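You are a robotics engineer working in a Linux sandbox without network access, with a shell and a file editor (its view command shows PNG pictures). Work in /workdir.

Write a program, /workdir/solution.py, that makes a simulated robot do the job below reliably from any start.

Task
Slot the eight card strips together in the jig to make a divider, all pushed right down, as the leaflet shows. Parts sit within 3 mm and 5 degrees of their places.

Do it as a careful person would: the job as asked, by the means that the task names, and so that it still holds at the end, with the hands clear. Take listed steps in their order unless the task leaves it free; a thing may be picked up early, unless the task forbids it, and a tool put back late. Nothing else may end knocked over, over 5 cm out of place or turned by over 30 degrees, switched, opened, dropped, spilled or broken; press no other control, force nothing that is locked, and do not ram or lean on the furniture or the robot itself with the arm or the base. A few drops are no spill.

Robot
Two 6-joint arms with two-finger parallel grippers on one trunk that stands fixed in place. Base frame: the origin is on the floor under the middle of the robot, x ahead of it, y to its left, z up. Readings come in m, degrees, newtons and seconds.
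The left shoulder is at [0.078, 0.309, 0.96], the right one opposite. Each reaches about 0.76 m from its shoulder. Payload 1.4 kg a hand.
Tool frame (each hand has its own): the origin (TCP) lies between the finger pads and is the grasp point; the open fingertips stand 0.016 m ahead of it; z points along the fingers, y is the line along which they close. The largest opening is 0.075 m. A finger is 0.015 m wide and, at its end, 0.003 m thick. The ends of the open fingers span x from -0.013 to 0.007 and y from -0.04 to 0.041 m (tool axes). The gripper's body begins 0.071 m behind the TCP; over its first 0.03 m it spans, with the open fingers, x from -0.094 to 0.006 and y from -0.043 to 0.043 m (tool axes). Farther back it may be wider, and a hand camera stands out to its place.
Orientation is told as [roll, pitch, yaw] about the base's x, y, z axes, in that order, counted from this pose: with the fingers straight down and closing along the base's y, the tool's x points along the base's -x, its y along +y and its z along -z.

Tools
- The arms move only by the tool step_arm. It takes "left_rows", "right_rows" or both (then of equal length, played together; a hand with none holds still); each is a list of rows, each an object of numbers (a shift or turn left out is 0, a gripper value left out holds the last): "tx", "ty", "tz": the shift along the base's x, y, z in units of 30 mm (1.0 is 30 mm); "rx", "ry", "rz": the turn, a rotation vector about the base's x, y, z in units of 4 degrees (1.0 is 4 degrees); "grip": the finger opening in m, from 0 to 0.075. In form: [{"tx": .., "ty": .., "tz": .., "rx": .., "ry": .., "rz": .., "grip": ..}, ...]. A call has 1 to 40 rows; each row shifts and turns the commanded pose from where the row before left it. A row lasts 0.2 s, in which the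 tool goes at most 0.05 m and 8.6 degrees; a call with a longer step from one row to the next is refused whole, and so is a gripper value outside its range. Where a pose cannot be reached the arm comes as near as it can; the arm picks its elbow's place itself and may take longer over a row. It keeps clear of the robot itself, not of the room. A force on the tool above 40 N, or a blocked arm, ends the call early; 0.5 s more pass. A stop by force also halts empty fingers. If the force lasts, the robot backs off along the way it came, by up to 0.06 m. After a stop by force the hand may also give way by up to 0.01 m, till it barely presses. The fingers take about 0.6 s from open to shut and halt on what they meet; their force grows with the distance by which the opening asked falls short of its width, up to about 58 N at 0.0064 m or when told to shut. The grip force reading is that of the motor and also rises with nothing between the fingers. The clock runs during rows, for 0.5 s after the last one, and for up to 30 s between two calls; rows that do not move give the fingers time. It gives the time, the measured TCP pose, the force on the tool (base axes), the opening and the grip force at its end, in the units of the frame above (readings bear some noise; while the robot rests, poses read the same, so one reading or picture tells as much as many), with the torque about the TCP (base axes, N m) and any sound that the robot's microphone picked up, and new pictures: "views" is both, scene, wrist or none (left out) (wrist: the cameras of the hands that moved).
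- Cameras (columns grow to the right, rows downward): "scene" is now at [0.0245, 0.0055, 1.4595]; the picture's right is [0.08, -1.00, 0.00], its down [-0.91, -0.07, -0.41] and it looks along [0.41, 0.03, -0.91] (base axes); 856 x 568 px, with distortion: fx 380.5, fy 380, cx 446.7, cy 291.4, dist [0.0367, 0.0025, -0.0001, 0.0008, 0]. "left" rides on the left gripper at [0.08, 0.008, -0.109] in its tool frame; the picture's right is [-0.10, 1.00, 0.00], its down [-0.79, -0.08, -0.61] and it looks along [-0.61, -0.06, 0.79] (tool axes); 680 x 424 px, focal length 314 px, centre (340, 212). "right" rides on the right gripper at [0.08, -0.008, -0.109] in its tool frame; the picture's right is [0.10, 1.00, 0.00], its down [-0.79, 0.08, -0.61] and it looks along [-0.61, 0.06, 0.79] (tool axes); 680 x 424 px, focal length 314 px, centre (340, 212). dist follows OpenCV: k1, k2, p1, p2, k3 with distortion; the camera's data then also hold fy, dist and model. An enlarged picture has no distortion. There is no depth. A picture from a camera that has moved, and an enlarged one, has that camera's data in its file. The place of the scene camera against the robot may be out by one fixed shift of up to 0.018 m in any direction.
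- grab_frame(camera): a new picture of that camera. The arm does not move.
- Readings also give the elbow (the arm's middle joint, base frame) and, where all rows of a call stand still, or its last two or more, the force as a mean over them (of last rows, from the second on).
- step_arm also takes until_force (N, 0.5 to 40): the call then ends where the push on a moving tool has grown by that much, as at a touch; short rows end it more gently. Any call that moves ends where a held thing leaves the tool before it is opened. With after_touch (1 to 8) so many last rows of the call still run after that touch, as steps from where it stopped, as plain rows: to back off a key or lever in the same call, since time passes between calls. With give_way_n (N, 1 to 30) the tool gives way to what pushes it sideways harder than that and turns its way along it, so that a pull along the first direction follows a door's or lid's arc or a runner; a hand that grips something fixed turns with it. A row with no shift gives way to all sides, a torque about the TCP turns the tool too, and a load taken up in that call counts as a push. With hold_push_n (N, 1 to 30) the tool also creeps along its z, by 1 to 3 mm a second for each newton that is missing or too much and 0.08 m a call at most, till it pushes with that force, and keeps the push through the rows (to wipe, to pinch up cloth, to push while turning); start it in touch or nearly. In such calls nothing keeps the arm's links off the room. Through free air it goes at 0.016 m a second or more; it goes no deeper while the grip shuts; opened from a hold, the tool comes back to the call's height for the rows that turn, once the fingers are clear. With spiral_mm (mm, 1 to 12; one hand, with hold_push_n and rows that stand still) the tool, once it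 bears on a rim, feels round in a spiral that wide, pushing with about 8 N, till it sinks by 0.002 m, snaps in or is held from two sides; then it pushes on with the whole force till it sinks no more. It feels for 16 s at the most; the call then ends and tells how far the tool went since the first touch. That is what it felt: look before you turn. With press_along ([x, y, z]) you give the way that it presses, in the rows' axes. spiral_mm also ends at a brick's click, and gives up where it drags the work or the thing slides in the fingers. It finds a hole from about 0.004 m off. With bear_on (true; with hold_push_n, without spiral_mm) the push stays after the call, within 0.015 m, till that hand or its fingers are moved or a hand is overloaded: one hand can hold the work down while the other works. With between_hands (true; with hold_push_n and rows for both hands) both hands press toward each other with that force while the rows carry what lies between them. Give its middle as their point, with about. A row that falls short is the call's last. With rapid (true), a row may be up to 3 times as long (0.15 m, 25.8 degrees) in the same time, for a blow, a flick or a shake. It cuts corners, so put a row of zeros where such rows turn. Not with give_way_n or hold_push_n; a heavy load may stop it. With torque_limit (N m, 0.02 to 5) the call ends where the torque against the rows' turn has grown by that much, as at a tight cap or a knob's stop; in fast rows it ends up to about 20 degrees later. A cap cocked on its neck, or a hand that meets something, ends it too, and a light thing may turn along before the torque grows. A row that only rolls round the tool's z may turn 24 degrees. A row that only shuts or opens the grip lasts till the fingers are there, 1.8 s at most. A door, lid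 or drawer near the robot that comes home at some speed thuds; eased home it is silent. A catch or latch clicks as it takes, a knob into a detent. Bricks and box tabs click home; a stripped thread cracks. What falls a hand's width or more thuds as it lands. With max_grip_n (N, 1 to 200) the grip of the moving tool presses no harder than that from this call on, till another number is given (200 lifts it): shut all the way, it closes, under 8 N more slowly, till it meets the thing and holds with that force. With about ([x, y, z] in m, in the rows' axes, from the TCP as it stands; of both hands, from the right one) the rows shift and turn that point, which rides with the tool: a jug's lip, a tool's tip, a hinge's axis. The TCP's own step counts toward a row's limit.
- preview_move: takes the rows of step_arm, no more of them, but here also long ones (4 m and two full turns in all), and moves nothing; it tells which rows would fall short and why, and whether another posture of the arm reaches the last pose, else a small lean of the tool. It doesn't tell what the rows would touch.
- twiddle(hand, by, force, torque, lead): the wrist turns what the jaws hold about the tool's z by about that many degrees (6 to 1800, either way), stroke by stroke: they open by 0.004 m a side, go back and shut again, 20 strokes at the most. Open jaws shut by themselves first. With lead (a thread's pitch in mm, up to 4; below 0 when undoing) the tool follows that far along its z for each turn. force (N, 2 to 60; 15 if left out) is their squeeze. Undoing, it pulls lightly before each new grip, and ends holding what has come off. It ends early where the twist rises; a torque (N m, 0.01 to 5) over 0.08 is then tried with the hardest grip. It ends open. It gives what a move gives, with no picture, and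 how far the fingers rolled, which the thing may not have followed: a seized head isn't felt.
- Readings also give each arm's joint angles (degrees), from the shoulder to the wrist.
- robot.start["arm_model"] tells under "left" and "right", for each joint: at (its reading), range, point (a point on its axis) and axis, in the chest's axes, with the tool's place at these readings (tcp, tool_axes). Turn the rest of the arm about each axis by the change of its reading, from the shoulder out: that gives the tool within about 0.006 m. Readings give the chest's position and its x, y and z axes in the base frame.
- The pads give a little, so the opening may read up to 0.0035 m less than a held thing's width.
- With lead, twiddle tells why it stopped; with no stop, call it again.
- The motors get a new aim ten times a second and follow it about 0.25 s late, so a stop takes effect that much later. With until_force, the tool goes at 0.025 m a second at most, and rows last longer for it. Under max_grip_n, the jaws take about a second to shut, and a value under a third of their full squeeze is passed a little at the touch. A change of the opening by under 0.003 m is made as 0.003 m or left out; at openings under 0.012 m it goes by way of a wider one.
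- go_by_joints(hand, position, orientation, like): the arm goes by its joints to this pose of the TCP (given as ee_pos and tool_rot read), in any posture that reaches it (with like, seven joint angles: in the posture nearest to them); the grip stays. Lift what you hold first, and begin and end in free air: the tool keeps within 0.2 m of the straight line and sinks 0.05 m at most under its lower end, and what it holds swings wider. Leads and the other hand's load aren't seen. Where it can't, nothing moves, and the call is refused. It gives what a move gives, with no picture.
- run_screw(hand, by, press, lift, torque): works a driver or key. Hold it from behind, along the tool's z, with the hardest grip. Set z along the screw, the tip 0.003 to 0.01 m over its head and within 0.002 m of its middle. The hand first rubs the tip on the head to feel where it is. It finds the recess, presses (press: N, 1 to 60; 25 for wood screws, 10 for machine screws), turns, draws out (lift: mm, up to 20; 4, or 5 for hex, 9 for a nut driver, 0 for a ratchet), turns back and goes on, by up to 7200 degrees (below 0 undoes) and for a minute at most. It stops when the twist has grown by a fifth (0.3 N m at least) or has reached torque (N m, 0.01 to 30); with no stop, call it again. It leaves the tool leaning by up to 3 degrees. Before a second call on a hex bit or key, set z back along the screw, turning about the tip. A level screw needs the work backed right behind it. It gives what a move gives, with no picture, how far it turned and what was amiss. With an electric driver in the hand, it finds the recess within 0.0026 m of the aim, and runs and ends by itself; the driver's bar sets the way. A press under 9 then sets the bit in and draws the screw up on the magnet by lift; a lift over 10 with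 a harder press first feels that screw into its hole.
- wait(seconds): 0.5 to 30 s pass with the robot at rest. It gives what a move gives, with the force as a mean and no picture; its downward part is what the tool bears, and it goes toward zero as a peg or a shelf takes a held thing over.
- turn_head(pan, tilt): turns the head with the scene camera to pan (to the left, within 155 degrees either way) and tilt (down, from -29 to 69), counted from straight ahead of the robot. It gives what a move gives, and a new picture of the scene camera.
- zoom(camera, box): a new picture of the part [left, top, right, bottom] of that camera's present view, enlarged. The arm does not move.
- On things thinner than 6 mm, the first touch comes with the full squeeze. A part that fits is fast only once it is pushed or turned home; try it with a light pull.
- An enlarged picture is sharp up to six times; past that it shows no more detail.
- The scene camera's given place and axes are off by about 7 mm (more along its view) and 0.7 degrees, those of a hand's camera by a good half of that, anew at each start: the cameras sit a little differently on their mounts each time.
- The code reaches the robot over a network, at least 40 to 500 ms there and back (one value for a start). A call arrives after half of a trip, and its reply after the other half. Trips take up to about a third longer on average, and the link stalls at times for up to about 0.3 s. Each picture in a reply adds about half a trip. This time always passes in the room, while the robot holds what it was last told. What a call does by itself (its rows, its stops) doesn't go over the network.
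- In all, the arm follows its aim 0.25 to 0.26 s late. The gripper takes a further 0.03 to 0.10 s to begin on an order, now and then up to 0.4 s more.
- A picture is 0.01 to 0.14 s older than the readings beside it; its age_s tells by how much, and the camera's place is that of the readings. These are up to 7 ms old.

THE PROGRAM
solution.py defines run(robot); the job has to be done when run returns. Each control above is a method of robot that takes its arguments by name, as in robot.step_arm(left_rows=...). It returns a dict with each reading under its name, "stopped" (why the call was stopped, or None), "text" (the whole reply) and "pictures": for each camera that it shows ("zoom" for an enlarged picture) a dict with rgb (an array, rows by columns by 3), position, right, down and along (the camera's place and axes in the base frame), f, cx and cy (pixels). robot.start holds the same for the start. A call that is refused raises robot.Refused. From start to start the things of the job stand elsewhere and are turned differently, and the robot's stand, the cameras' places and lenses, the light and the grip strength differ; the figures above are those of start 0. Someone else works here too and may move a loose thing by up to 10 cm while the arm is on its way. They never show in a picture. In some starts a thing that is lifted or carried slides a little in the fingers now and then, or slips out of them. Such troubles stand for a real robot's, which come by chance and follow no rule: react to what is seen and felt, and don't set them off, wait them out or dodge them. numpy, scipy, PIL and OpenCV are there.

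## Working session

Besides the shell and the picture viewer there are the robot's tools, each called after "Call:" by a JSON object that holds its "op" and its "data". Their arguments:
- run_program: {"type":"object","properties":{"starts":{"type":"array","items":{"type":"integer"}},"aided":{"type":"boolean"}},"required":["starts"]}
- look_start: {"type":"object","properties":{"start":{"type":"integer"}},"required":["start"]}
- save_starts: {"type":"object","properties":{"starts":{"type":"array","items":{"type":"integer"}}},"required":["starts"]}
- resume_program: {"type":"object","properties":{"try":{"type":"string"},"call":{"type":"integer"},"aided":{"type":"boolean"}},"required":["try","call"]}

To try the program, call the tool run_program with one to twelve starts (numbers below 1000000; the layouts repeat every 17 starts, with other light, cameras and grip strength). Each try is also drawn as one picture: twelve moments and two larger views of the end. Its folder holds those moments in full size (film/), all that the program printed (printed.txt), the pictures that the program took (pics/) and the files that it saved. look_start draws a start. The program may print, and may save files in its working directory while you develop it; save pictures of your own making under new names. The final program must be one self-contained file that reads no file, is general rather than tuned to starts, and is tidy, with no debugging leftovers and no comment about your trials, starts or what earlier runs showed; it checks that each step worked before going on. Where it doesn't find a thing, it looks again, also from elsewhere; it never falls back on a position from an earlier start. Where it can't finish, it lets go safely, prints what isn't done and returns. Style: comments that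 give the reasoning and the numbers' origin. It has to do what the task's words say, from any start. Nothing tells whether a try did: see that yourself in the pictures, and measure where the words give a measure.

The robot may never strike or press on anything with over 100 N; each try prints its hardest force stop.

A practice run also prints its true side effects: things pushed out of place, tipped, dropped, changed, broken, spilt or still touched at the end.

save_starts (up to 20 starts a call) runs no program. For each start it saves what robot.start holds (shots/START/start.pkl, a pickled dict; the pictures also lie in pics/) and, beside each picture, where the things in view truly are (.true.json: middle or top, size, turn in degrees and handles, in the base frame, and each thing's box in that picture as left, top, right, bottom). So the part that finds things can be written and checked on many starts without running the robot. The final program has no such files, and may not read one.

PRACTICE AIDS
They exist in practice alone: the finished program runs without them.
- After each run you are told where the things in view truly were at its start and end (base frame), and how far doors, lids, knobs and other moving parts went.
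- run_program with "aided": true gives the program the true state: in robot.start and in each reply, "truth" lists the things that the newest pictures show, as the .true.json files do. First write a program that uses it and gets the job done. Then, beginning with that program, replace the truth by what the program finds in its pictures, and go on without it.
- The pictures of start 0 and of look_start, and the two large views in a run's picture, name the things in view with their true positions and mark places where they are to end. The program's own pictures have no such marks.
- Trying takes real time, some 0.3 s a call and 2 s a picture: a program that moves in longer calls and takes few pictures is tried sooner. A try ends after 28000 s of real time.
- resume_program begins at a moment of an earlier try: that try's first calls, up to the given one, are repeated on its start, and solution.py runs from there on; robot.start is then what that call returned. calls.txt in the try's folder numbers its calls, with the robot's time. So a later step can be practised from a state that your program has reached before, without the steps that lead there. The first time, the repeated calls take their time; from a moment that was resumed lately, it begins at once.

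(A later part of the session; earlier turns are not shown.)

```bash
cd /workdir && cat src/p3_vision.py
```

```text
# ---------------------------------------------------------------------------------------------------
# Fitting the shapes to the edges in pictures
# ---------------------------------------------------------------------------------------------------

DARK = 25.0     # added before the logarithm, so that the grain of dark faces doesn't pass for edges


def camera_pose(picture):
    axes = np.array([picture['right'], picture['down'], picture['along']], float).T
    return pose(Rotation.from_matrix(axes).as_matrix(), picture['position'])


class View:
    """A picture without lens distortion, and the frame of the camera that took it."""

    def __init__(self, picture, camera):
        rgb = np.asarray(picture['rgb'])
        self.f, centre = picture['f'], np.array([picture['cx'], picture['cy']], float)
        if picture.get('dist') is not None:
            K = np.array([[self.f, 0, centre[0]], [0, picture.get('fy', self.f), centre[1]], [0, 0, 1]])
            square = K.copy()
            square[1, 1] = self.f
            rgb = cv2.undistort(rgb, K, np.array(picture['dist']), None, square)
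        self.centre = centre - 0.5      # the cameras count from a pixel's corner, arrays from its middle
        self.rgb, self.camera = rgb, camera
        self.size = np.array(rgb.shape[1::-1])
        self.log = np.log(rgb.astype(np.float32) + DARK)

    def pixels(self, points):
        """Where points in the camera's own axes show."""
        return self.f * points[..., :2] / np.maximum(points[..., 2:], 1e-3) + self.centre

    def project(self, points):
        return self.pixels(carry(inv(self.camera.world()), points))

    def cast(self, bodies, pixels):
        """The depth, material, face normal and body that the ray of each pixel meets."""
        to_camera = inv(self.camera.world())
        rays = np.c_[(pixels - self.centre) / self.f, np.ones(len(pixels))]
        depth, material = np.full(len(rays), 9.0), np.zeros(len(rays), int)
        normal, owner = np.tile(Z, (len(rays), 1)), np.full(len(rays), -1)
        u, v = pixels.T
        for k, body in enumerate(bodies):
            W = body.world()
            T = to_camera @ W
            for piece in body.shape:
                corners = self.pixels(carry(T, piece.vertices))
                lo, hi = corners.min(0), corners.max(0)
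                near = np.flatnonzero((u >= lo[0]) & (u <= hi[0]) & (v >= lo[1]) & (v <= hi[1]))
                if not len(near):
                    continue
                n = piece.normals @ T[:3, :3].T
                slope = rays[near] @ n.T + 1e-12
                t = (piece.offsets + n @ T[:3, 3]) / slope
                entries = np.where(slope < 0, t, -9)
                face, enter = entries.argmax(1), entries.max(1)
                hit = (enter < np.where(slope > 0, t, 9).min(1)) & (enter > 0) & (enter < depth[near])
                i = near[hit]
                depth[i], material[i], owner[i] = enter[hit], piece.material, k
                normal[i] = piece.normals[face[hit]] @ W[:3, :3].T
        return depth, material, normal, owner


def expected_colour(material, normal):
    """Log colour of faces. The light comes from above: upright ones show 0.58 as bright as level ones."""
    shade = 0.58 + 0.42 * np.clip(normal[:, 2], -0.3, 1)
    return np.log(np.array(list(COLOURS.values()), float)[material] * shade[:, None] + DARK)


def hue(colour):
    return colour - colour.mean(-1, keepdims=True)


def steps(slope, step, faint):
    """Peaks in rows of colour slopes that are like each row's expected step: their strengths (0 to 1) and
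    their places within a pixel. Shading changes all channels alike and is forgiven; a wrong hue is not."""
    contrast = np.linalg.norm(step, axis=1, keepdims=True) + 1e-9
    way = (step / contrast).astype(np.float32)[:, None]
    along = (slope * way).sum(2)
    wrong = np.linalg.norm(hue(slope - along[..., None] * way)[:, 2:-2], axis=2)
    left, mid, right = along[:, 1:-3], along[:, 2:-2], along[:, 3:-1]
    strength = np.tanh(mid / (faint + 0.05 * contrast)) ** 2 * np.exp(-(wrong / (0.3 * abs(mid) + 0.01)) ** 2)
    fraction = 0.5 * (left - right) / np.minimum(left - 2 * mid + right, -1e-6)
    return np.where((mid > left) & (mid >= right) & (mid > 0.02), [strength, fraction], 0).astype(np.float32)


# A view, the bodies whose edges are looked for in it, and those that only hide them.
Sight = namedtuple('Sight', 'view bodies blockers')


class Edges:
    """Points on the edges that a view should show, with what the picture holds within reach pixels across each."""

    def __init__(self, sight, reach=3, spacing=7.0):
        self.sight, self.view, self.bodies, self.reach = sight, sight.view, list(sight.bodies), reach
        points, owner, tangent = self.sample(spacing)
        pixel, across = self.view.pixels(points), tangent @ np.array([[0.0, 1.0], [-1.0, 0.0]])
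        solids = self.bodies + list(sight.blockers)

        # An edge shows where its own body lies on one side, nothing in front, and the two faces differ.
        (d0, m0, n0, o0), (d1, m1, n1, o1) = (self.view.cast(solids, pixel + s * across) for s in (-0.25, 0.25))
        depth, apart = points[:, 2], abs(d0 - d1) > 8 * MM
        own = ((abs(d0 - depth) < 1.5 * MM) & (o0 == owner)) | ((abs(d1 - depth) < 1.5 * MM) & (o1 == owner))
        keep = own & (np.minimum(d0, d1) > depth - 2.5 * MM) & ((m0 != m1) | ((n0 * n1).sum(1) < 0.99) | apart)
        points, owner, tangent, pixel, across, apart = (a[keep] for a in (points, owner, tangent, pixel, across, apart))

        # A face under two pixels wide blurs away, so the colours are those a little off the edge.
        before, after = (expected_colour(*self.view.cast(solids, pixel + s * across)[1:3]) for s in (-1.3, 1.3))
        step = after - before
        # Shadows decide whether a strip is lighter or darker than the card or wood behind it.
        either = apart & np.array([isinstance(b, Strip) for b in self.bodies])[owner] & (np.linalg.norm(hue(step), axis=1) < 0.15)
        step[either] = 0.2
        keep = np.linalg.norm(step, axis=1) > 0.3
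        self.owner, self.pixel, self.across = owner[keep], pixel[keep], across[keep]
        self.points = carry(self.view.camera.world(), points[keep])
        self.peak, self.place = self.respond(tangent[keep], step[keep], either[keep])

    def sample(self, spacing):
        """Points along all edges of the bodies (camera axes), evenly spaced in the picture."""
        to_camera = inv(self.view.camera.world())
        ends = [carry(to_camera @ b.world(), np.vstack([p.vertices[p.edges] for p in b.shape])) for b in self.bodies]
        owner, ends = np.repeat(np.arange(len(ends)), [len(e) for e in ends]), np.vstack(ends)
        ahead = ends[:, :, 2].max(1) > 0.04
        for a in (0, 1):    # cut edges off 3 cm before the camera
            near = ahead & (ends[:, a, 2] < 0.03)
            p, q = ends[near, a], ends[near, 1 - a]
            ends[near, a] = p + (q - p) * ((0.03 - p[:, 2]) / (q[:, 2] - p[:, 2]))[:, None]
        span = np.diff(self.view.pixels(ends), axis=1)[:, 0]
        length = np.linalg.norm(span, axis=1)
        count = np.where(ahead & (length > 4), np.ceil(length / spacing), 0).astype(int)
        edge = np.repeat(np.arange(len(ends)), count)
        s = (np.arange(len(edge)) - np.repeat(np.cumsum(count) - count, count) + 0.5) / count[edge]
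        a, b = ends[edge, 0], ends[edge, 1]
        points = a + (b - a) * (s * a[:, 2] / (s * a[:, 2] + (1 - s) * b[:, 2]))[:, None]
        pixel = self.view.pixels(points)
        inside = ((pixel > 3) & (pixel < self.view.size - 4)).all(1)
        edge = edge[inside]
        return points[inside], owner[edge], span[edge] / length[edge, None]

    def respond(self, tangent, step, either):
        """The strength (0 to 1) and the exact place of each colour step of the expected kind."""
        offsets = np.arange(-self.reach - 2, self.reach + 3, dtype=np.float32)
        if not len(step):
            return np.zeros((2, 0, len(offsets) - 4), np.float32)
        line = self.pixel[:, None] + offsets[None, :, None] * self.across[:, None]
        profile = sum(cv2.remap(self.view.log, (line + k * tangent[:, None]).astype(np.float32), None, cv2.INTER_LINEAR,
                                borderMode=cv2.BORDER_REPLICATE) for k in (-1.5, 0, 1.5)) / 3
        slope = gaussian_filter1d(profile, 0.9, axis=1, order=1)
        plain, other = steps(slope, step, 0.04), steps(hue(slope), hue(step), 0.025)
        # A shadow can take away the step in brightness between two faces, but not that in hue.
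        other[0] *= np.linalg.norm(hue(step), axis=1, keepdims=True) > 0.25
        other[:, either] = steps(slope[either], -step[either], 0.04)
        strength, fraction = np.where(plain[0] > other[0], plain, other)
        return strength, offsets[2:-2] + fraction

    def jacobian(self, frames):
        """Pixels across each edge for each of the frames' six small motions in their own axes."""
        C = self.view.camera.world()
        p = carry(inv(C), self.points)
        gradient = np.c_[self.across, -(self.across * p[:, :2]).sum(1) / p[:, 2]] * (self.view.f / p[:, 2:]) @ C[:3, :3].T
        columns = []
        for frame in frames:
            share = np.array([frame in b.chain() for b in self.bodies], float)[self.owner] - (frame in self.view.camera.chain())
            W = frame.world()
            local = gradient @ W[:3, :3]
            columns.append(np.c_[local, np.cross(carry(inv(W), self.points), local)] * share[:, None])
        return np.hstack(columns)

    def match(self, offset, blur):
        """For points moved across by offset: the weight, place and best strength of the steps near them."""
        w = self.peak * np.exp(-0.5 * ((self.place - offset[:, None]) / blur) ** 2)
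        total = w.sum(1)
        return total / (total + 0.15), (w * self.place).sum(1) / (total + 1e-9), w.max(1, initial=0)

    def confirmed(self):
        return self.match(np.zeros(len(self.owner)), 1.2)[2] > 0.2


def tally(edges, *bodies):
    """The share of these bodies' edge points that the pictures confirm, and the number of points."""
    hits = np.concatenate([e.confirmed()[np.array([b in bodies for b in e.bodies])[e.owner]] for e in edges])
    return hits.sum() / max(len(hits), 1), len(hits)


def missing(edges, strip):
    """Whether the pictures speak against a strip. One that is seen edge on before wood shows too little for that."""
    share, count = tally(edges, strip)
    return (0.55 - share) * count > 15


def support(edges):
    """How well the pictures bear a fit out: its confirmed points, less half of the others."""
    return sum((1.5 * e.confirmed() - 0.5).sum() for e in edges)


def likeness(edges, stand):
    """How well a stand fits: over 0.7 where it is, under 0.5 elsewhere. Its rows of slots also match a slot
    off, so the edges along its worse pair of sides count for half."""
    points, hits = abs(carry(inv(stand.T), edges.points)), edges.confirmed()
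    sides = [points[:, k] > stand.size[k] - 5 * MM for k in (0, 1)]
    return (hits.sum() / (len(hits) + 1) + min((hits[side].sum() + 1) / (side.sum() + 2) for side in sides)) / 2


def fit(sights, free, reaches, tries=3000, expected=None):
    """Moves frames till the bodies' edges lie on those in the pictures; returns each sight's Edges.

    free maps each frame to how far off it may be: six standard deviations in its own axes (mm, degrees).
    They count from where it is now, or from its pose in expected. reaches tells for each round how many
    pixels it looks across; with tries, the first round begins with a search.
    """
    frames, start = list(free), [(expected or {}).get(f, f.T) for f in free]
    sd = np.concatenate([np.r_[np.array(s[:3]) * MM, np.radians(s[3:])] for s in free.values()]) + 1e-9
    for stage, reach in enumerate(reaches):
        wide = stage == 0 and tries
        edges = [Edges(sight, reach, 10.0 if wide else 6.0) for sight in sights]
        J = [e.jacobian(frames) * sd for e in edges]
        gone = np.concatenate([untwist(inv(s) @ f.T) for s, f in zip(start, frames)]) / sd
        guesses = [0 * gone] + (search(edges, J, gone, tries) if wide else [])
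        blurs = (3, 2.5, 2, 1.5, 1.5, 1.2, 1.2) if reach > 5 else (1.5, 1.2, 1, 0.8, 0.8)
        _, x = max((refine(edges, J, gone, x, blurs) for x in guesses), key=lambda result: result[0])
        for frame, d in zip(frames, (x * sd).reshape(-1, 6)):
            frame.T = frame.T @ twist(d)
    return [Edges(sight) for sight in sights]


def refine(edges, J, gone, x, blurs):
    """Weighted least squares from the guess x (standard deviations) on ever sharper edges: score and result."""
    for blur in blurs:
        H, g, score = np.eye(len(x)), -gone, -((gone + x) ** 2).sum()
        for e, j in zip(edges, J):
            weight, place, best = e.match(j @ x, blur)
            weight = weight * 0.3 / blur ** 2       # neighbours on an edge err alike, so each counts for less
            H, g, score = H + j.T @ (j * weight[:, None]), g + j.T @ (weight * place), score + best.sum()
        x = np.linalg.solve(H, g)
    return score, x


def search(edges, J, gone, tries):
    """Random search from blurred to sharp edges; returns the three best distinct guesses."""
    rng, reach = np.random.default_rng(0), edges[0].reach
    peak, J = np.vstack([e.peak for e in edges]), np.vstack(J).astype(np.float32)
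    if not len(J):
        return []
    pick = rng.permutation(len(J))[:500]
    share, peak, J = len(J) / len(pick), peak[pick], J[pick]
    rows, gap = np.arange(len(J))[:, None] * (2 * reach + 3), np.arange(2 * reach + 1)
    metric = J.T @ J / len(J)       # the mean square of pixels that a change of the guess makes
    x = np.vstack([0 * gone, rng.normal(size=(tries, len(gone))) - gone])
    for blur in np.geomspace(max(reach / 6, 2.5), 1.5, 5):
        kernel = np.exp(-0.5 * ((gap[:, None] - gap) / blur) ** 2).astype(np.float32)
        table = np.pad(np.tanh(1.5 * peak @ kernel), ((0, 0), (1, 1))).ravel()
        index = np.clip((J @ x.T.astype(np.float32) + reach + 1.5).astype(int), 0, 2 * reach + 2)
        score = table[index + rows].sum(0) * share - ((x + gone) ** 2).sum(1)
        best = []
        for i in np.argsort(-score)[:300]:
            if len(best) < 10 and all((x[i] - b) @ metric @ (x[i] - b) > 0.5 * blur ** 2 for b in best):
                best.append(x[i])
        spread = np.linalg.cholesky(np.linalg.inv(metric * len(gone) / (2.5 * blur ** 2) + 4 * np.eye(len(gone))))
        around = np.repeat(best, tries // 20, 0)
        x = np.vstack([best, around + rng.normal(size=around.shape) @ spread.T])
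    return best[:3]


# ---------------------------------------------------------------------------------------------------
# Finding the jig and the racks anywhere on the table, by their colours
# ---------------------------------------------------------------------------------------------------

CELL = 5 * MM
MAP_X, MAP_Y = np.arange(0.05, 0.9, CELL), np.arange(-0.75, 0.75, CELL)    # all that the arms can reach


def colour_maps(view):
    """Maps of the table from above, at half the stands' height: how far each cell shows each colour."""
    x, y = np.meshgrid(MAP_X, MAP_Y, indexing='ij')
    pixel = view.project(np.stack([x, y, np.full(x.shape, TABLE + 0.025)], -1)).astype(np.float32)
    rgb = np.log(cv2.remap(cv2.GaussianBlur(view.rgb, (0, 0), 0.8), pixel, None, cv2.INTER_LINEAR) + 8.0)
    # The table is the brightest large thing before the robot; its colour takes the camera's cast out.
    middle = rgb[(abs(x - 0.47) < 0.12) & (abs(y) < 0.5)]
    r, g, b = np.moveaxis(rgb - np.median(middle[middle.sum(1) > np.percentile(middle.sum(1), 65)], axis=0), -1, 0)

    def over(value, lo, hi):
        return np.clip((value - lo) / (hi - lo), 0, 1)
    neutral = 1 - over(np.maximum(abs(r - b), abs(g - r)), 0.12, 0.25)
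    return dict(wood=over(r - b, 0.25, 0.45) * over(r - g, 0.0, 0.1), green=over(g - np.maximum(r, b), 0.08, 0.2),
                blue=over(b - r, 0.2, 0.4) * over(b - g, 0.05, 0.15), grey=neutral * over(-g, 0.55, 0.75),
                table=neutral * over(g, -0.75, -0.45))


def likely_places(maps, name, count=2):
    """The places (x, y, yaw) where the colours look most like the jig or like the rack with that felt."""
    size = JIG_SIZE if name == 'jig' else RACK_SIZE
    grid = np.arange(-0.2, 0.201, CELL) / MM
    scores, yaws = [], np.arange(0, 180, 5)
    for yaw in yaws:
        u, v = abs(np.stack(np.meshgrid(grid, grid, indexing='ij'), -1) @ turn(Z, yaw)[:2, :2]).transpose(2, 0, 1)
        beyond = np.maximum(u - size[0], v - size[1])

        def mean(colour, region):
            return cv2.filter2D(colour.astype(np.float32), -1, (region / region.sum()).astype(np.float32))
        score = 0.7 * mean(maps['table'], (beyond > 10) & (beyond < 30))
        if name == 'jig':
            score += mean(maps['green'], (u > 85) & (beyond < 0)) + 0.5 * mean(maps['wood'] - maps['green'], (u < 75) & (beyond < 0))
        else:
            # Strips hide much of the felt, so a quarter of each colour is enough.
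            felt, wood = mean(maps[name], beyond < 0), mean(maps['wood'], beyond < 0)
            score += felt + wood + 2 * np.minimum(np.minimum(felt, wood), 0.25) - 3 * mean(maps['green'], beyond < 0)
        scores.append(score)
    best, which = np.max(scores, 0), np.argmax(scores, 0)
    # The racks are alike but for their felt; at least a twelfth of the blue one shows blue, and none of the rest.
    best[(cv2.blur(maps['blue'], (35, 35)) > 0.03) != (name == 'blue')] -= 1
    places = []
    for _ in range(count):
        i, j = np.unravel_index(best.argmax(), best.shape)
        places.append((MAP_X[i], MAP_Y[j], yaws[which[i, j]]))
        best[np.hypot(MAP_X[:, None] - MAP_X[i], MAP_Y - MAP_Y[j]) < 0.1] = -9
    return places


def front_edge(maps, T):
    """The x of the table's edge before a place on it. The maps lie 25 mm higher, where it shows 1 cm nearer."""
    covered = (maps['table'] + maps['wood'] + maps['green'])[:, abs(MAP_Y - T[1, 3]) < 0.3].clip(0, 1).mean(1)
    return MAP_X[(covered < 0.35) & (MAP_X < T[0, 3] - 0.08)].max(initial=MAP_X[0]) + 0.01
```

```bash
cd /workdir && cat src/p4_arm.py
```

```text
# ---------------------------------------------------------------------------------------------------
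# The arms
# ---------------------------------------------------------------------------------------------------

DOWN = np.diag([-1.0, 1.0, -1.0])   # the tool's axes with the fingers straight down, closing along y
JOINTS = [0, 1, 3, 4, 5, 6]         # of the seven listed joints, one stands still
# Friction holds each joint till its aim is about this many degrees off: up to a centimetre at the tool.
PLAY = np.array([0.45, 1.3, 1.0, 0.85, 0.7, 0.75])
# Swinging the aims to and fro by about the play hardly moves a joint that is right, and draws a wrong one
# in, to about 1 mm at the tool. The signs are those with which the joints go down together.
SWING = np.array([0.48, 1.5, -1.15, 0.95, 0.75, 0.8])
FULL_SWING, FADING_SWING = [1.1, 1.1, -1.1, -1.1], [0.95, 0.95, -0.8, -0.8, 0.0]
MOST_TRIM = np.r_[0.01, 0.01, 0.015, [np.radians(2)] * 3]       # as far as the stretched arm sags
# Degrees from each joint's end within which it is better not planned: the elbow's last 28 reach only 3 cm
# farther, and a wrist near its end may stay degrees short of its aim.
RESERVE = np.array([10.0, 10.0, 28.0, 18.0, 10.0, 10.0])
CLEAR = TABLE + 0.095               # 2 cm over the strips that stand in the jig


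class Chain:
    """Kinematics of an arm: a swivel, three parallel pitch joints, then the wrist's yaw and roll."""

    def __init__(self, model, chest):
        self.q0 = np.array(model['at'])[JOINTS]
        self.lo, self.hi = np.array(model['range'], float)[JOINTS].T
        self.lo[2] = 10.0       # a straighter elbow reaches only 2 mm farther
        self.point = P = np.array(model['point'])[JOINTS] + chest
        self.axis = A = unit(np.array(model['axis'])[JOINTS])
        R = Rotation.from_matrix(np.array(model['tool_axes']).T).as_matrix()
        self.T0 = pose(R, np.array(model['tcp']) + chest)
        # In its upright plane the arm is three links: upper arm, forearm, and on to where yaw and roll cross.
        out = np.cross(A[1], Z)
        wrist = P[5] + A[5] * ((P[4] - P[5]) @ A[5])
        flat = np.array([[(p - P[0]) @ out, p[2]] for p in (P[1], P[2], P[3], wrist)])
        links = np.diff(flat, axis=0)
        self.shoulder, self.length = flat[0], np.linalg.norm(links, axis=1)
        self.bend = np.degrees(np.arctan2(links[:, 0], links[:, 1])) - np.cumsum(self.q0[1:4])
        self.wrist = R.T @ (wrist - self.T0[:3, 3])
        self.signs = np.sign([A[0, 2], 1, 1, 1, A[4] @ out, A[5] @ R[:, 2]])
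        self.zero = np.zeros(6)
        self.zero = wrap(self.q0 - self.ik(self.T0))

    def links(self, q):
        """How each joint's link has moved from the model's posture."""
        T, result = np.eye(4), []
        for R, p in zip(Rotation.from_rotvec(self.axis * (q - self.q0)[:, None], degrees=True).as_matrix(), self.point):
            T = T @ pose(R, p - R @ p)
            result.append(T)
        return result

    def fk(self, q):
        return self.links(q)[-1] @ self.T0

    def ik(self, T):
        """The joint angles for tool poses (..., 4, 4). Where the arm is too short, the elbow comes out straight."""
        R, z = T[..., :3, :3], T[..., :3, 2]
        wrist = T[..., :3, 3] + R @ self.wrist
        dx, dy = wrist[..., 0] - self.point[0, 0], wrist[..., 1] - self.point[0, 1]
        swivel = np.arctan2(dy, dx)
        c, s = np.cos(swivel), np.sin(swivel)
        side = np.stack([-s, c, 0 * c], -1)
        hand = np.arctan2(z[..., 0] * c + z[..., 1] * s, z[..., 2]) % (2 * np.pi)
        a, b, h = self.length
        out = np.hypot(dx, dy) - self.shoulder[0] - h * np.sin(hand)
        up = wrist[..., 2] - self.shoulder[1] - h * np.cos(hand)
        elbow = np.arccos(np.clip((out * out + up * up - a * a - b * b) / (2 * a * b), -1, 1))
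        upper = np.arctan2(out, up) - np.arctan2(b * np.sin(elbow), a + b * np.cos(elbow))
        pitch = np.diff(np.degrees(np.stack([upper, upper + elbow, hand], -1)) - self.bend, prepend=0)
        yaw = np.arcsin(np.clip((z * side).sum(-1), -1, 1))
        roll = np.arctan2((R[..., :, 0] * side).sum(-1), (R[..., :, 1] * side).sum(-1))
        q = np.concatenate([np.degrees(swivel)[..., None], pitch, np.degrees(np.stack([yaw, roll], -1))], -1)
        return wrap(q * self.signs + self.zero)


class Arm:
    """An arm that is told true poses of its tool, as the cameras see them.

    The true pose is taken to be that of the read joint angles plus an offset each, plus one shift. These
    nine errors are fitted to the sightings, near and recent ones first.
    """

    def __init__(self, robot, name):
        self.robot, self.name = robot, name
        self.chain = Chain(robot.start['arm_model'][name], np.array(robot.start['chest position']))
        self.errors, self.sightings = np.zeros(9), []
        self.head_shift, self.overreach = np.zeros(2), []
        self.tool, self.held, self.checked = Frame(np.eye(4)), None, False
        self.fingers = [Frame(np.eye(4), self.tool, finger_shape(side)) for side in (-1, 1)]
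        self.palm = Frame(np.eye(4), self.tool, [box(-94, 6, -45, 45, -100, -52, 'finger')])
        self.take_in(robot.start)
        self.aim, self.command, self.adrift = self.q, self.read, False
        self.trim = np.zeros(6)     # the shift and turn that are added to the aims, against the arm's sag
        self.camera = Frame(inv(self.read) @ camera_pose(robot.start['pictures'][name]), self.tool)

    def take_in(self, reply):
        R = Rotation.from_euler('xyz', reply[self.name + '_tool_rot'], degrees=True).as_matrix() @ DOWN
        self.read = pose(R, reply[self.name + '_ee_pos'])
        self.q, self.force = self.chain.ik(self.read), np.array(reply[self.name + '_wrist_force'])
        self.opening = reply[self.name + '_grip_width']
        self.tool.T = self.true_pose(self.q)
        for side, finger in zip((-1, 1), self.fingers):
            finger.T = shift(y=side * max(self.opening, 2 * MM) / 2)

    # --- True and read poses

    def true_pose(self, q):
        return shift(*self.errors[6:]) @ self.chain.fk(q + self.errors[:6])

    def joints(self, T):
        return self.chain.ik(shift(*-self.errors[6:]) @ T) - self.errors[:6]

    def margin(self, T):
        """The share of its reserve that the tightest joint has left at true poses (..., 4, 4), as it is read
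        and as it truly stands: a hand that points 5 degrees farther back than is read reaches 2 cm less."""
        q = np.array([self.joints(T), self.chain.ik(shift(*-self.head_shift) @ T)])
        return (np.minimum(q - self.chain.lo, self.chain.hi - q) / RESERVE).min((0, -1))

    def record_sighting(self):
        """Learns from the tool's frame as a fit has just left it."""
        # The arm reads its reach to a few mm, so what it seems to reach beyond that is the head camera's shift.
        out = unit((self.read[:3, 3] - self.chain.point[0])[:2])
        self.overreach.append(np.r_[out, out @ (self.tool.T - self.read)[:2, 3]])
        sums = np.transpose(self.overreach) @ self.overreach
        self.head_shift = np.linalg.solve(sums[:2, :2] + 0.03 * np.eye(2), sums[:2, 2])
        here = self.true_pose(self.q)
        slopes = np.c_[np.array([difference(here, self.true_pose(self.q + 0.1 * e)) / 0.1 for e in np.eye(6)]).T, np.eye(6, 3)]
        self.sightings.append((self.q, slopes, difference(here, self.tool.T) + slopes @ self.errors))
        self.calibrate(self.q)

    def calibrate(self, q):
        """Fits the errors for postures near q. Unseen, they are some 2 degrees a joint and 15 mm."""
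        H, g = np.diag(1 / np.r_[[2.0] * 6, [15 * MM] * 3] ** 2), np.zeros(9)
        for age, (there, slopes, seen) in enumerate(reversed(self.sightings)):
            sd = np.r_[[MM] * 3, [np.radians(0.2)] * 3] * (0.15 + 0.7 * min(age, 2) + np.linalg.norm(q - there) / 20)
            H, g = H + slopes.T @ (slopes / sd[:, None] ** 2), g + slopes.T @ (seen / sd ** 2)
        self.errors = np.linalg.solve(H, g)
        self.tool.T = self.true_pose(self.q)

    def outline(self):
        """Rough boxes round the links, the gripper and its camera: what the arm hides from the head."""
        links = self.chain.links(self.q + self.errors[:6])
        shoulder, elbow, wrist = (carry(links[j], self.chain.point[j]) + self.errors[6:] for j in (1, 2, 3))
        side = self.camera.T[1, 3] / MM
        bodies = [Frame(np.eye(4), self.tool, [box(-90, 6, -42, 42, -95, -58, 'finger'), box(-72, -16, -28, 28, -190, -95, 'finger'),
                                               box(70, 100, side - 14, side + 14, -135, -105, 'finger'),
                                               box(-16, 70, side / 2 - 8, side / 2 + 8, -135, -115, 'finger')])]
        # Each link: its ends, how far it arches over the first and stands out beyond the second, and its half thickness (mm).
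        hand = carry(self.tool.T, (-0.044, 0, -0.166))
        for a, b, arch, beyond, r in ((shoulder, elbow, 0, 42, 42), (elbow, wrist, 80, 60, 28), (wrist, hand, 0, 20, 26)):
            along, end = unit(b - a), np.linalg.norm(b - a) / MM + beyond
            up = unit(np.cross(along, links[2][:3, :3] @ self.chain.axis[2]))
            shape = [prism([(-r, -r), (end, -r), (end, r), (-r, r + arch)], 1, -r - 5, r + 5, 'finger')]
            bodies.append(Frame(pose(np.c_[along, np.cross(up, along), up], a), None, shape))
        return bodies

    # --- Paths, as lists of joint angles

    def straight(self, A, B, step=0.025):
        """Joint angles along the line between two true poses, without the first."""
        if self.margin(B) < min(self.margin(A) - 0.1, 0):
            raise Trouble(f'the {self.name} arm cannot reach its goal')
        d = difference(A, B)
        n = int(max(1, np.ceil(np.linalg.norm(d[:3]) / step), np.ceil(np.degrees(np.linalg.norm(d[3:])) * 0.005 / step)))
        return list(self.joints(np.array([moved(A, d * k / n) for k in range(1, n + 1)])))

    def curved(self, qa, qb):
        """Joint angles that change evenly from qa to qb, raised at the shoulder where the load would hang low."""
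        n = int(np.ceil(max(np.linalg.norm(qb - qa) / 5, 1)))
        path = []
        for k in range(1, n + 1):
            q = qa + (qb - qa) * k / n
            while k < n and self.lowest(self.true_pose(q)) < CLEAR + 0.01:
                q[1] -= 0.3
            path.append(q)
        return path

    def lowest(self, T):
        """The height of the fingertips at tool pose T, or of the lower corners of a held strip."""
        return (ends(T @ self.held.T) if self.held else carry(T, [(0, 0, 0.018)]))[:, 2].min()

    def within_reach(self, T):
        """Pose T, drawn towards the shoulder as far as the joints need, and farther while their errors are unknown."""
        inward = unit((self.chain.point[0] - T[:3, 3]) * [1, 1, 0])
        poses = np.array([shift(*inward * d) @ T for d in np.arange(0, 0.2, 0.005)])
        return poses[np.minimum(self.margin(poses), 0.55 if self.sightings else 1.5).argmax()]

    # --- Moves

    def send(self, rows):
        """Plays rows, 40 a call. A stop by force or by a lost strip is a Trouble."""
        for first in range(0, len(rows), 40):
            reply = self.robot.step_arm(**{self.name + '_rows': rows[first:first + 40]})
            self.take_in(reply)
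            if reply['stopped']:
                # The robot has dropped the rest of the rows, and aims at about where it stands.
                self.aim, self.command, self.adrift = self.q, self.read, True
                raise Trouble(f'the {self.name} arm was stopped: {reply["stopped"]}')

    def play(self, aims, opening=None):
        """Aims at these joint angles, a row for each, or more where the step is over a row's limits."""
        rows = []
        for q in aims:
            command = moved(self.chain.fk(q), self.trim)
            d = difference(self.command, command) / np.r_[[0.03] * 3, [np.radians(4)] * 3]
            parts = int(np.ceil(max(np.linalg.norm(d[:3]) / 1.6, np.linalg.norm(d[3:]) / 2.1, 1)))
            rows += [dict(zip(('tx', 'ty', 'tz', 'rx', 'ry', 'rz'), (d / parts).tolist())) for _ in range(parts)]
            self.command, self.aim = command, q
        if opening is not None:
            rows[0]['grip'] = opening
        self.send(rows)

    def follow(self, path, opening=None):
        """Goes through joint angles to within a few mm: each joint is aimed ahead by its play, and that lead
        is taken off at the end, since a joint that is left loaded creeps on."""
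        Q = np.array([self.q] + path)
        aims = list(Q[1:] + PLAY * np.clip(np.diff(Q, axis=0) * len(path) / 0.12, -1, 1))
        self.play(aims + [aims[-1]] * 2 + [Q[-1]], opening)

    def line(self, goal, step=0.025):
        self.follow(self.straight(self.true_pose(self.aim), goal, step))

    def creep(self, goal, step=2 * MM):
        """Goes slowly and straight to a pose, swinging the aims so that friction neither holds it off its
        line nor takes up a push."""
        path = self.straight(self.true_pose(self.aim), goal, step)
        swings = FULL_SWING * int(np.ceil(len(path) / len(FULL_SWING))) + FADING_SWING
        path += [path[-1]] * (len(swings) - len(path))
        self.play([q + SWING * swing for q, swing in zip(path, swings)])

    def come_to_rest(self):
        """Waits while the soft arm still sways or sinks, which it may do for a second or two."""
        for _ in range(5):
            before = self.read
            self.take_in(self.robot.wait(seconds=0.5))
            if np.linalg.norm(difference(before, self.read)[:3]) < 0.5 * MM:
                return

    def settle(self, goal, tolerance=1.5 * MM):
        """In free air: creeps to a pose till points a strip's end away from the tool are within tolerance
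        sideways. A miss is partly sag and partly chance; after a stop, it shows where the robot truly aims."""
        for _ in range(4):
            self.creep(goal, 4 * MM)
            self.come_to_rest()
            miss = difference(self.chain.fk(self.aim), self.read)
            if self.adrift:
                self.command, self.adrift = moved(self.command, miss), False
            else:
                self.trim = np.clip(self.trim - 0.4 * miss, -MOST_TRIM, MOST_TRIM)
            if np.linalg.norm(miss[:2]) + abs(miss[5]) * HALF_LENGTH * MM < tolerance and abs(miss[2]) < 4 * MM:
                break
        note('settle', miss, _, self.trim)

    def travel(self, goal, opening=None):
        """Goes to a pose, or as near as is easy, by way of places over the start and the goal and 3 cm nearer
        the robot, which keeps a carried strip clear of the stands and of the leaflet behind them."""
        def via(T):
            return self.within_reach(shift(x=-0.03, z=max(CLEAR + 0.015 - self.lowest(T), 0)) @ T)
        here = self.tool.T
        path = self.straight(here, via(here))
        self.calibrate(self.joints(via(goal)))
        goal = self.within_reach(goal)
        path += self.curved(path[-1], self.joints(via(goal))) + self.straight(via(goal), goal)
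        self.follow(path, opening)
        if self.adrift:
            self.settle(goal, 3 * MM)

    def park(self):
        """Out at the side and high, where the arm hides nothing from the head and is out of the other's way."""
        goal = pose(turn(Y, -15) @ DOWN, (0.25, 0.43 * np.sign(self.chain.point[0, 1]), 1.0))
        if np.linalg.norm(self.tool.T[:3, 3] - goal[:3, 3]) > 0.05:
            self.travel(goal)

    def grip(self, opening):
        self.send([{'grip': opening}, {'tx': 0.0}])
```

```bash
cd /workdir && sed -n 1,330p src/p5_job.py
```

```text
# ---------------------------------------------------------------------------------------------------
# Choosing grips
# ---------------------------------------------------------------------------------------------------

ENDS = np.array([np.eye(4), level(0, 0, 0, 180)])   # strips and stands look the same turned end for end
OPEN = 0.04         # the fingers fit between a rack's strips, 44 mm apart, and round a rail of the jig


def grip_pose(lean, offset):
    """The tool in a strip's frame: 8 mm under its upper edge, so that 20 mm of the pads hold it, and leaning
    along the strip towards the camera's side. Upright fingers stand 8 mm off the middle between two slots."""
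    return pose(turn(Y, -lean) @ DOWN, np.array([-offset - 8 * (1 - lean / 35), 0, HEIGHT - 8]) * MM)


# Leaning lengthens the reach; past 45 degrees the camera would come down on the strips. A grip between the
# outer slots lengthens it too, but pushes the strip in lopsidedly.
GRIPS = np.array([grip_pose(lean, offset) for lean, offset in product(range(0, 46, 5), (0, 55))])
GRIP_COSTS = np.array([(lean / 25) ** 2 + offset / 25 for lean, offset in product(range(0, 46, 5), (0, 55))])


def strain(arm, tools, rise):
    """How awkward tool poses (..., 4, 4) are, there and lifted by rise (mm): infinite at a joint's end."""
    margin = np.minimum(arm.margin(tools), arm.margin(shift(z=rise * MM) @ tools))
    roll = arm.joints(tools)[..., 5]
    return np.where(margin < 0, np.inf, 20 * np.maximum(1 - margin, 0) ** 2 + 0.3 * (roll / 90) ** 2)


def grip_strains(arm, places, rise):
    """For strips at places (..., 4, 4): the strain from either end with each grip (..., 2, grips)."""
    return strain(arm, places[..., None, None, :, :] @ ENDS[:, None] @ GRIPS, rise)


def transfer_costs(arm, sources, seat, jig_poses):
    """The cost (..., source, end, grip) of bringing a strip from each source to a seat, for jig poses (..., 4, 4)."""
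    taking = grip_strains(arm, np.array([s.world() for s in sources]), 35)
    putting = grip_strains(arm, jig_poses @ seat.T, seat.rim + 10).min(-2)
    return taking + putting[..., None, None, :] + GRIP_COSTS


def cheapest(costs):
    index = np.unravel_index(costs.argmin(), costs.shape)
    return (costs[index], *index)


# The jig may be drawn by these (x, y, yaw) from where it stood. It is to end within 5 cm and 30 degrees.
JIG_MOVES = np.array([(r * np.cos(a), r * np.sin(a), yaw) for r in (0.018, 0.036, 0.056, 0.076) for a in np.radians(range(0, 360, 20))
                      for yaw in (-46, -38, -30, -22, -11, 0, 11, 22, 30, 38, 46)])


def move_size(moves):
    return np.linalg.norm(moves / (0.1, 0.1, 60), axis=-1)


def out_of_place(moves):
    return (np.linalg.norm(moves[..., :2], axis=-1) > 0.044) | (abs(moves[..., 2]) > 26)


def overlap(A, B):
    """Whether two convex outlines on the table overlap."""
    return cv2.intersectConvexConvex(A[:, :2].astype(np.float32), B[:, :2].astype(np.float32))[0] > 0


# ---------------------------------------------------------------------------------------------------
# Keeping track of where things are
# ---------------------------------------------------------------------------------------------------

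# How far off things may be: standard deviations in their own axes (mm, degrees).
STAND_DOUBT = (4, 4, 0, 0, 0, 1.5)
# A seated strip may lean by 3 degrees in its slots; in a rack it is free to shift along itself, too.
SEATED_DOUBTS = dict(jig=(0.6, 0.4, 0.2, 1.2, 0.05, 0.15), rack=(2, 0.4, 0.2, 1.5, 0.05, 0.3))
RISEN_DOUBT = (0.6, 0.4, 4, 1.2, 1.5, 0.15)
HELD_DOUBT, SLID_DOUBT = (0.7, 0.4, 0.7, 0.6, 0.5, 0.4), (8, 0.4, 8, 0.6, 8, 0.4)
# The tool's, with the pixels to search and a shift to start from: after a short move, at another stand, and
# when it was never seen, so that the errors of the arm and of both cameras add up.
TOOL_SEARCHES = [((1.5, 1.5, 1.5, 0.4, 0.4, 0.4), 20, shift()), ((6, 6, 6, 1.5, 1.5, 1.5), 50, shift())]
TOOL_SEARCHES += [((14, 14, 14, 3, 3, 3), 90, shift(x, y)) for x, y in product((0, -0.035, 0.035), repeat=2)]
PANS, TILT = (0, 20, -20), 58       # each of these poses of the head shows all that the arms can reach


class Table:
    """The jig and the racks, with their strips, in the frame of the head's camera once that is set level."""

    def __init__(self, robot):
        self.robot, self.stands = robot, {}
        self.pan = self.head = self.overview = self.front = None

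    def zoom(self, stand):
        """The head's enlarged view of a stand and of what may hang over it."""
        pixels = self.overview.project(carry(stand.T, stand.corners(0.012, (0.0, 0.12))))
        lo = np.clip(pixels.min(0), 0, self.overview.size - 50)
        hi = np.clip(pixels.max(0), lo + 50, self.overview.size)
        return View(self.robot.zoom(camera='scene', box=[int(v) for v in (*lo, *hi)])['pictures']['zoom'], self.head)

    def survey(self):
        """Finds the stands and which seats hold strips, turning the head if need be. The arms must be parked."""
        for pan in sorted(PANS, key=lambda pan: pan != self.pan):
            turned = pan != self.pan
            if turned:
                picture = self.robot.turn_head(pan=pan, tilt=TILT)['pictures']['scene']
                self.pan, self.head = None, Frame(camera_pose(picture))
            else:
                picture = self.robot.grab_frame(camera='scene')['pictures']['scene']
            self.overview = View(picture, self.head)
            maps = colour_maps(self.overview)
            sights = {name: self.find(name, maps, turned) for name in ('jig', 'blue', 'grey')}
            if all(sights.values()):
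                break
        else:
            raise Trouble('not found: ' + ', '.join(f'the {name} stand' for name in sights if not sights[name]))
        if turned:
            self.set_level(list(sights.values()))
        self.pan, self.front = pan, front_edge(maps, self.stands['jig'].T)
        for name, sight in sights.items():
            self.census(self.stands[name], sight.view)
        note('survey', [Edges(Sight(s.view, s.bodies[0].bodies(), ())) for s in sights.values()], self)

    def find(self, name, maps, tilted):
        """Looks for a stand where it was and where the colours suggest it; returns its enlarged sight, or None.
        While the head's camera is not set level, the stand may seem tilted."""
        stand = self.stands.get(name)
        places = [level(x, y, TABLE, yaw + quarter) for x, y, yaw in likely_places(maps, name) for quarter in (0, 90)]
        if stand:
            # Of the two ways round that look alike, the one nearer to how it stood keeps its seats' order.
            places = [stand.T] + [T @ ENDS[int(T[:2, 0] @ stand.T[:2, 0] < 0)] for T in places]
        else:
            stand = Stand(name, np.eye(4))
            for seat in stand.seats if name != 'jig' else ():
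                seat.fill()
        results, last = [], stand.T
        for rank, stand.T in enumerate(places):
            edges, = fit([Sight(self.overview, stand.bodies(), ())], {stand: (15, 15, 10 * tilted, 0.3 * tilted, 0.3 * tilted, 6)}, (20, 8, 4))
            results.append((likeness(edges, stand) - 0.03 * rank, stand.T))
        for _, stand.T in sorted(results, key=lambda result: -result[0])[:3]:
            sight = Sight(self.zoom(stand), stand.bodies(), ())
            edges, = fit([sight], {stand: (3, 3, 8 * tilted, 0.7 * tilted, 0.7 * tilted, 1)}, (20, 8, 4))
            note('find', name, ' '.join('%.2f' % r[0] for r in results), '%.2f' % likeness(edges, stand))
            if likeness(edges, stand) > 0.6:
                self.stands[name] = stand
                return sight
        stand.T = last
        return None

    def set_level(self, sights):
        """The stands' fitted feet span the table's plane; the head's camera is put right by that."""
        feet = np.vstack([carry(s.T, s.corners()) for s in self.stands.values()])
        middle = feet.mean(0)
        normal = np.linalg.svd(feet - middle)[2][2]
        righting = shift(*middle[:2], TABLE) @ twist(np.r_[0, 0, 0, np.cross(normal * np.sign(normal[2]), Z)]) @ shift(*-middle)
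        self.head.T = righting @ self.head.T
        for stand in self.stands.values():
            stand.T = on_table(righting @ stand.T)
        fit(sights, {self.head: (3, 3, 3, 0.3, 0.3, 0.3), **{s: (3, 3, 0, 0, 0, 0.5) for s in self.stands.values()}}, (12, 8, 4), 0)

    def census(self, stand, view):
        """Tries a strip in each seat in turn, and keeps those that the picture confirms: over 0.85 of the
        edges of one that is there, up to 0.5 of one that isn't. A doubtful seat stays as it was."""
        for seat in stand.seats:
            expected = bool(seat.strip)
            seat.fill()
            edges = fit([Sight(view, stand.bodies(), ())], {seat.strip: seated_doubt(stand)}, (10, 6, 4), 0)
            note('census', stand, seat, tally(edges, seat.strip)[0])
            if missing(edges, seat.strip) if expected else tally(edges, seat.strip)[0] < 0.7:
                seat.strip = None

    def look(self, arm, stand, far=False):
        """Finds a stand in the head's view, the tool against it in the hand's view, and the strips in both."""
        arm.come_to_rest()
        picture = self.robot.grab_frame(camera=arm.name)['pictures'][arm.name]
        hand, head = View(picture, arm.camera), self.zoom(stand)
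        note('before', self, arm, stand, far)
        held, seated = [arm.held] if arm.held else [], stand.bodies()[1:]
        bodies, others = stand.bodies() + arm.fingers + held, [s for s in self.stands.values() if s is not stand]
        sights = [Sight(hand, bodies, [arm.palm] + others), Sight(head, bodies, arm.outline() + others)]
        if not arm.sightings:
            fit([only(sights[0], arm.fingers)], {arm.camera: (3, 3, 3, 0.4, 0.4, 0.4)}, (24, 8, 4))
        free = {stand: STAND_DOUBT, arm.tool: None, **dict.fromkeys(seated, seated_doubt(stand)), **dict.fromkeys(held, HELD_DOUBT)}
        if len(arm.sightings) < 4:
            free[arm.camera] = (1, 1, 1, 0.2, 0.2, 0.2)
        known = poses_of(free)
        expected = {**known, **{strip: strip.rest for strip in seated + held}}

        edges = fit([only(sights[1], stand.bodies())], {stand: STAND_DOUBT}, (30, 8))
        # The arm may hide the sides that tell, so a stand that fits right where it was is let off lightly.
        stayed = abs(carry(stand.T - known[stand], stand.corners())).max() < 1.5 * MM
        if likeness(edges[0], stand) < (0.35 if stayed else 0.55):
            note('lost', edges, stand)
            restore(known)
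            raise Trouble(f'the {stand.name} stand is not where it was')

        # A wider search for the tool has to win by a margin, since rows of slots also match a slot off.
        start, results = poses_of(free), []
        for rank, (free[arm.tool], reach, aside) in enumerate(TOOL_SEARCHES):
            restore({**start, arm.tool: aside @ start[arm.tool]})
            fit([only(sights[0], stand.bodies())], {arm.tool: free[arm.tool]}, (reach, 12, 4))
            edges = fit(sights, free, (10, 6, 4), 0, expected)
            results.append((support(edges) - 5 * min(rank, 2), edges, poses_of(free), free[arm.tool]))
            _, edges, best, free[arm.tool] = max(results, key=lambda result: result[0])
            share = tally(edges[:1], *stand.bodies())[0]
            if arm.sightings and rank >= far and share > 0.7:
                break
        note('tool', [(r[0], tally(r[1][:1], *stand.bodies())[0]) for r in results])
        restore(best)
        if share < 0.5:
            note('lost', edges, stand)
            restore(known)
            raise Trouble(f'the {arm.name} hand does not see the {stand.name} stand')

        # Only the strip's face tells whether it has slid, and that takes some hundred points on its edges.
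        if tally(edges[1:], *held)[1] > 110:
            # Its long edges settle the height and the slant first, then its slots and ends the rest.
            for doubt in (SLID_DOUBT, (12, 0, 0.5, 0, 0.5, 0)):
                fit([only(sight, held) for sight in sights], {arm.held: doubt}, (70, 10, 4))
            slid = fit(sights, {**free, arm.held: SLID_DOUBT}, (6, 4), 0, expected)
            note('slid', support(slid) - support(edges), arm, tally(slid[1:], *held))
            if support(slid) > support(edges) + 15 and tally(slid[1:], *held)[0] > 0.5:
                arm.held.rest, edges = arm.held.T, slid
            else:
                restore(best)
                if tally(edges[1:], *held)[1] > 160:
                    arm.held.rest = arm.held.T
        share, count = tally(edges[1:], *held)
        arm.checked = count > 110 and share > 0.7
        note('look', edges, arm, stand)
        arm.record_sighting()
        return edges


def seated_doubt(stand):
    return SEATED_DOUBTS['jig' if stand.name == 'jig' else 'rack']


def rise_of(seat, sights):
    """How far (mm) the higher end of the strip in a seat stands over its place."""
    seated = seat.strip.T
    fit([only(sight, [seat.strip]) for sight in sights], {seat.strip: RISEN_DOUBT}, (20, 6, 4), 500, {seat.strip: seat.T})
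    rise, seat.strip.T = seat.miss(seat.strip)[:, 2].max() / MM, seated
    return rise


def poses_of(frames):
    return {frame: frame.T for frame in frames}


def restore(poses):
    for frame, T in poses.items():
        frame.T = T


def only(sight, bodies):
    """The sight with just these bodies looked for; its others still hide them."""
    return Sight(sight.view, bodies, list(sight.blockers) + [b for b in sight.bodies if b not in bodies])


def on_table(T):
    return level(*T[:2, 3], TABLE, yaw_of(T))


# ---------------------------------------------------------------------------------------------------
# The job
# ---------------------------------------------------------------------------------------------------

class Job:
    def __init__(self, robot):
        self.table = Table(robot)
        self.arms = [Arm(robot, 'left'), Arm(robot, 'right')]
        self.drawn = np.zeros(3)    # how far the robot itself has moved the jig: x, y, yaw

    @property
    def jig(self):
        return self.table.stands['jig']

    def rack(self, kind):
        return self.table.stands['blue' if kind == LOWER else 'grey']

    def arm(self, kind):
        """Each rack is emptied by the arm on its side."""
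        other = UPPER if kind == LOWER else LOWER
        return self.arms[int(self.rack(kind).T[1, 3] < self.rack(other).T[1, 3])]

    def empty_seats(self, kind):
        """The jig's empty seats of a kind, in a row from the end that is farther from the shoulder."""
        seats = [seat for seat in self.jig.seats if seat.kind == kind]
        far = [np.linalg.norm((seat.world()[:3, 3] - self.arm(kind).chain.point[0])[:2]) for seat in seats]
        turned = far[0] < far[-1] if bool(seats[0].strip) == bool(seats[-1].strip) else bool(seats[-1].strip)
        return [seat for seat in (seats[::-1] if turned else seats) if not seat.strip]

    def make_room(self, arm):
        for other in self.arms:
            if other is not arm:
                other.park()

    def get_bearings(self, arm, stand):
        """A look at a stand from well above, or a second from elsewhere, which tells the arm's errors there."""
        def look_from(back, height, aslant):
            out = unit((stand.T[:3, 3] - arm.chain.point[0])[:2])
            yaw = np.degrees(np.arctan2(out[1], out[0])) + aslant
            arm.travel(level(*stand.T[:2, 3] - back * out, TABLE + height, yaw) @ grip_pose(15, 0), OPEN)
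            self.table.look(arm, stand, far=True)
        self.make_room(arm)
        try:
            look_from(0.04, 0.1, 0)
        except Trouble:
            look_from(0.09, 0.15, 25)

    # --- Taking hold and letting go

    def grasp(self, arm, stand, handle, grip, width):
        """Shuts the fingers on a strip or a rail of a stand; handle is its frame, grip the tool's pose in that."""
        def goal(rise):
            return shift(z=rise) @ handle.world() @ grip

        def look(far=False):
            note('handle', handle)
            edges = self.table.look(arm, stand, far)
            if missing(edges, handle):
                raise Trouble(f'a strip is not where it was in the {stand.name} stand')
        self.make_room(arm)
        arm.travel(goal(CLEAR - arm.lowest(goal(0))), OPEN)
        look(far=True)
        arm.line(goal(0.012), 0.012)
        for _ in range(3):
            arm.settle(goal(0), 2 * MM)
            look()
            if np.linalg.norm(difference(arm.tool.T, goal(0))[:3]) < 2.5 * MM:
                break
        arm.grip(0.0)
        note('gripped', arm)
        # The pads give, so the opening reads a millimetre or two less than what is held.
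```

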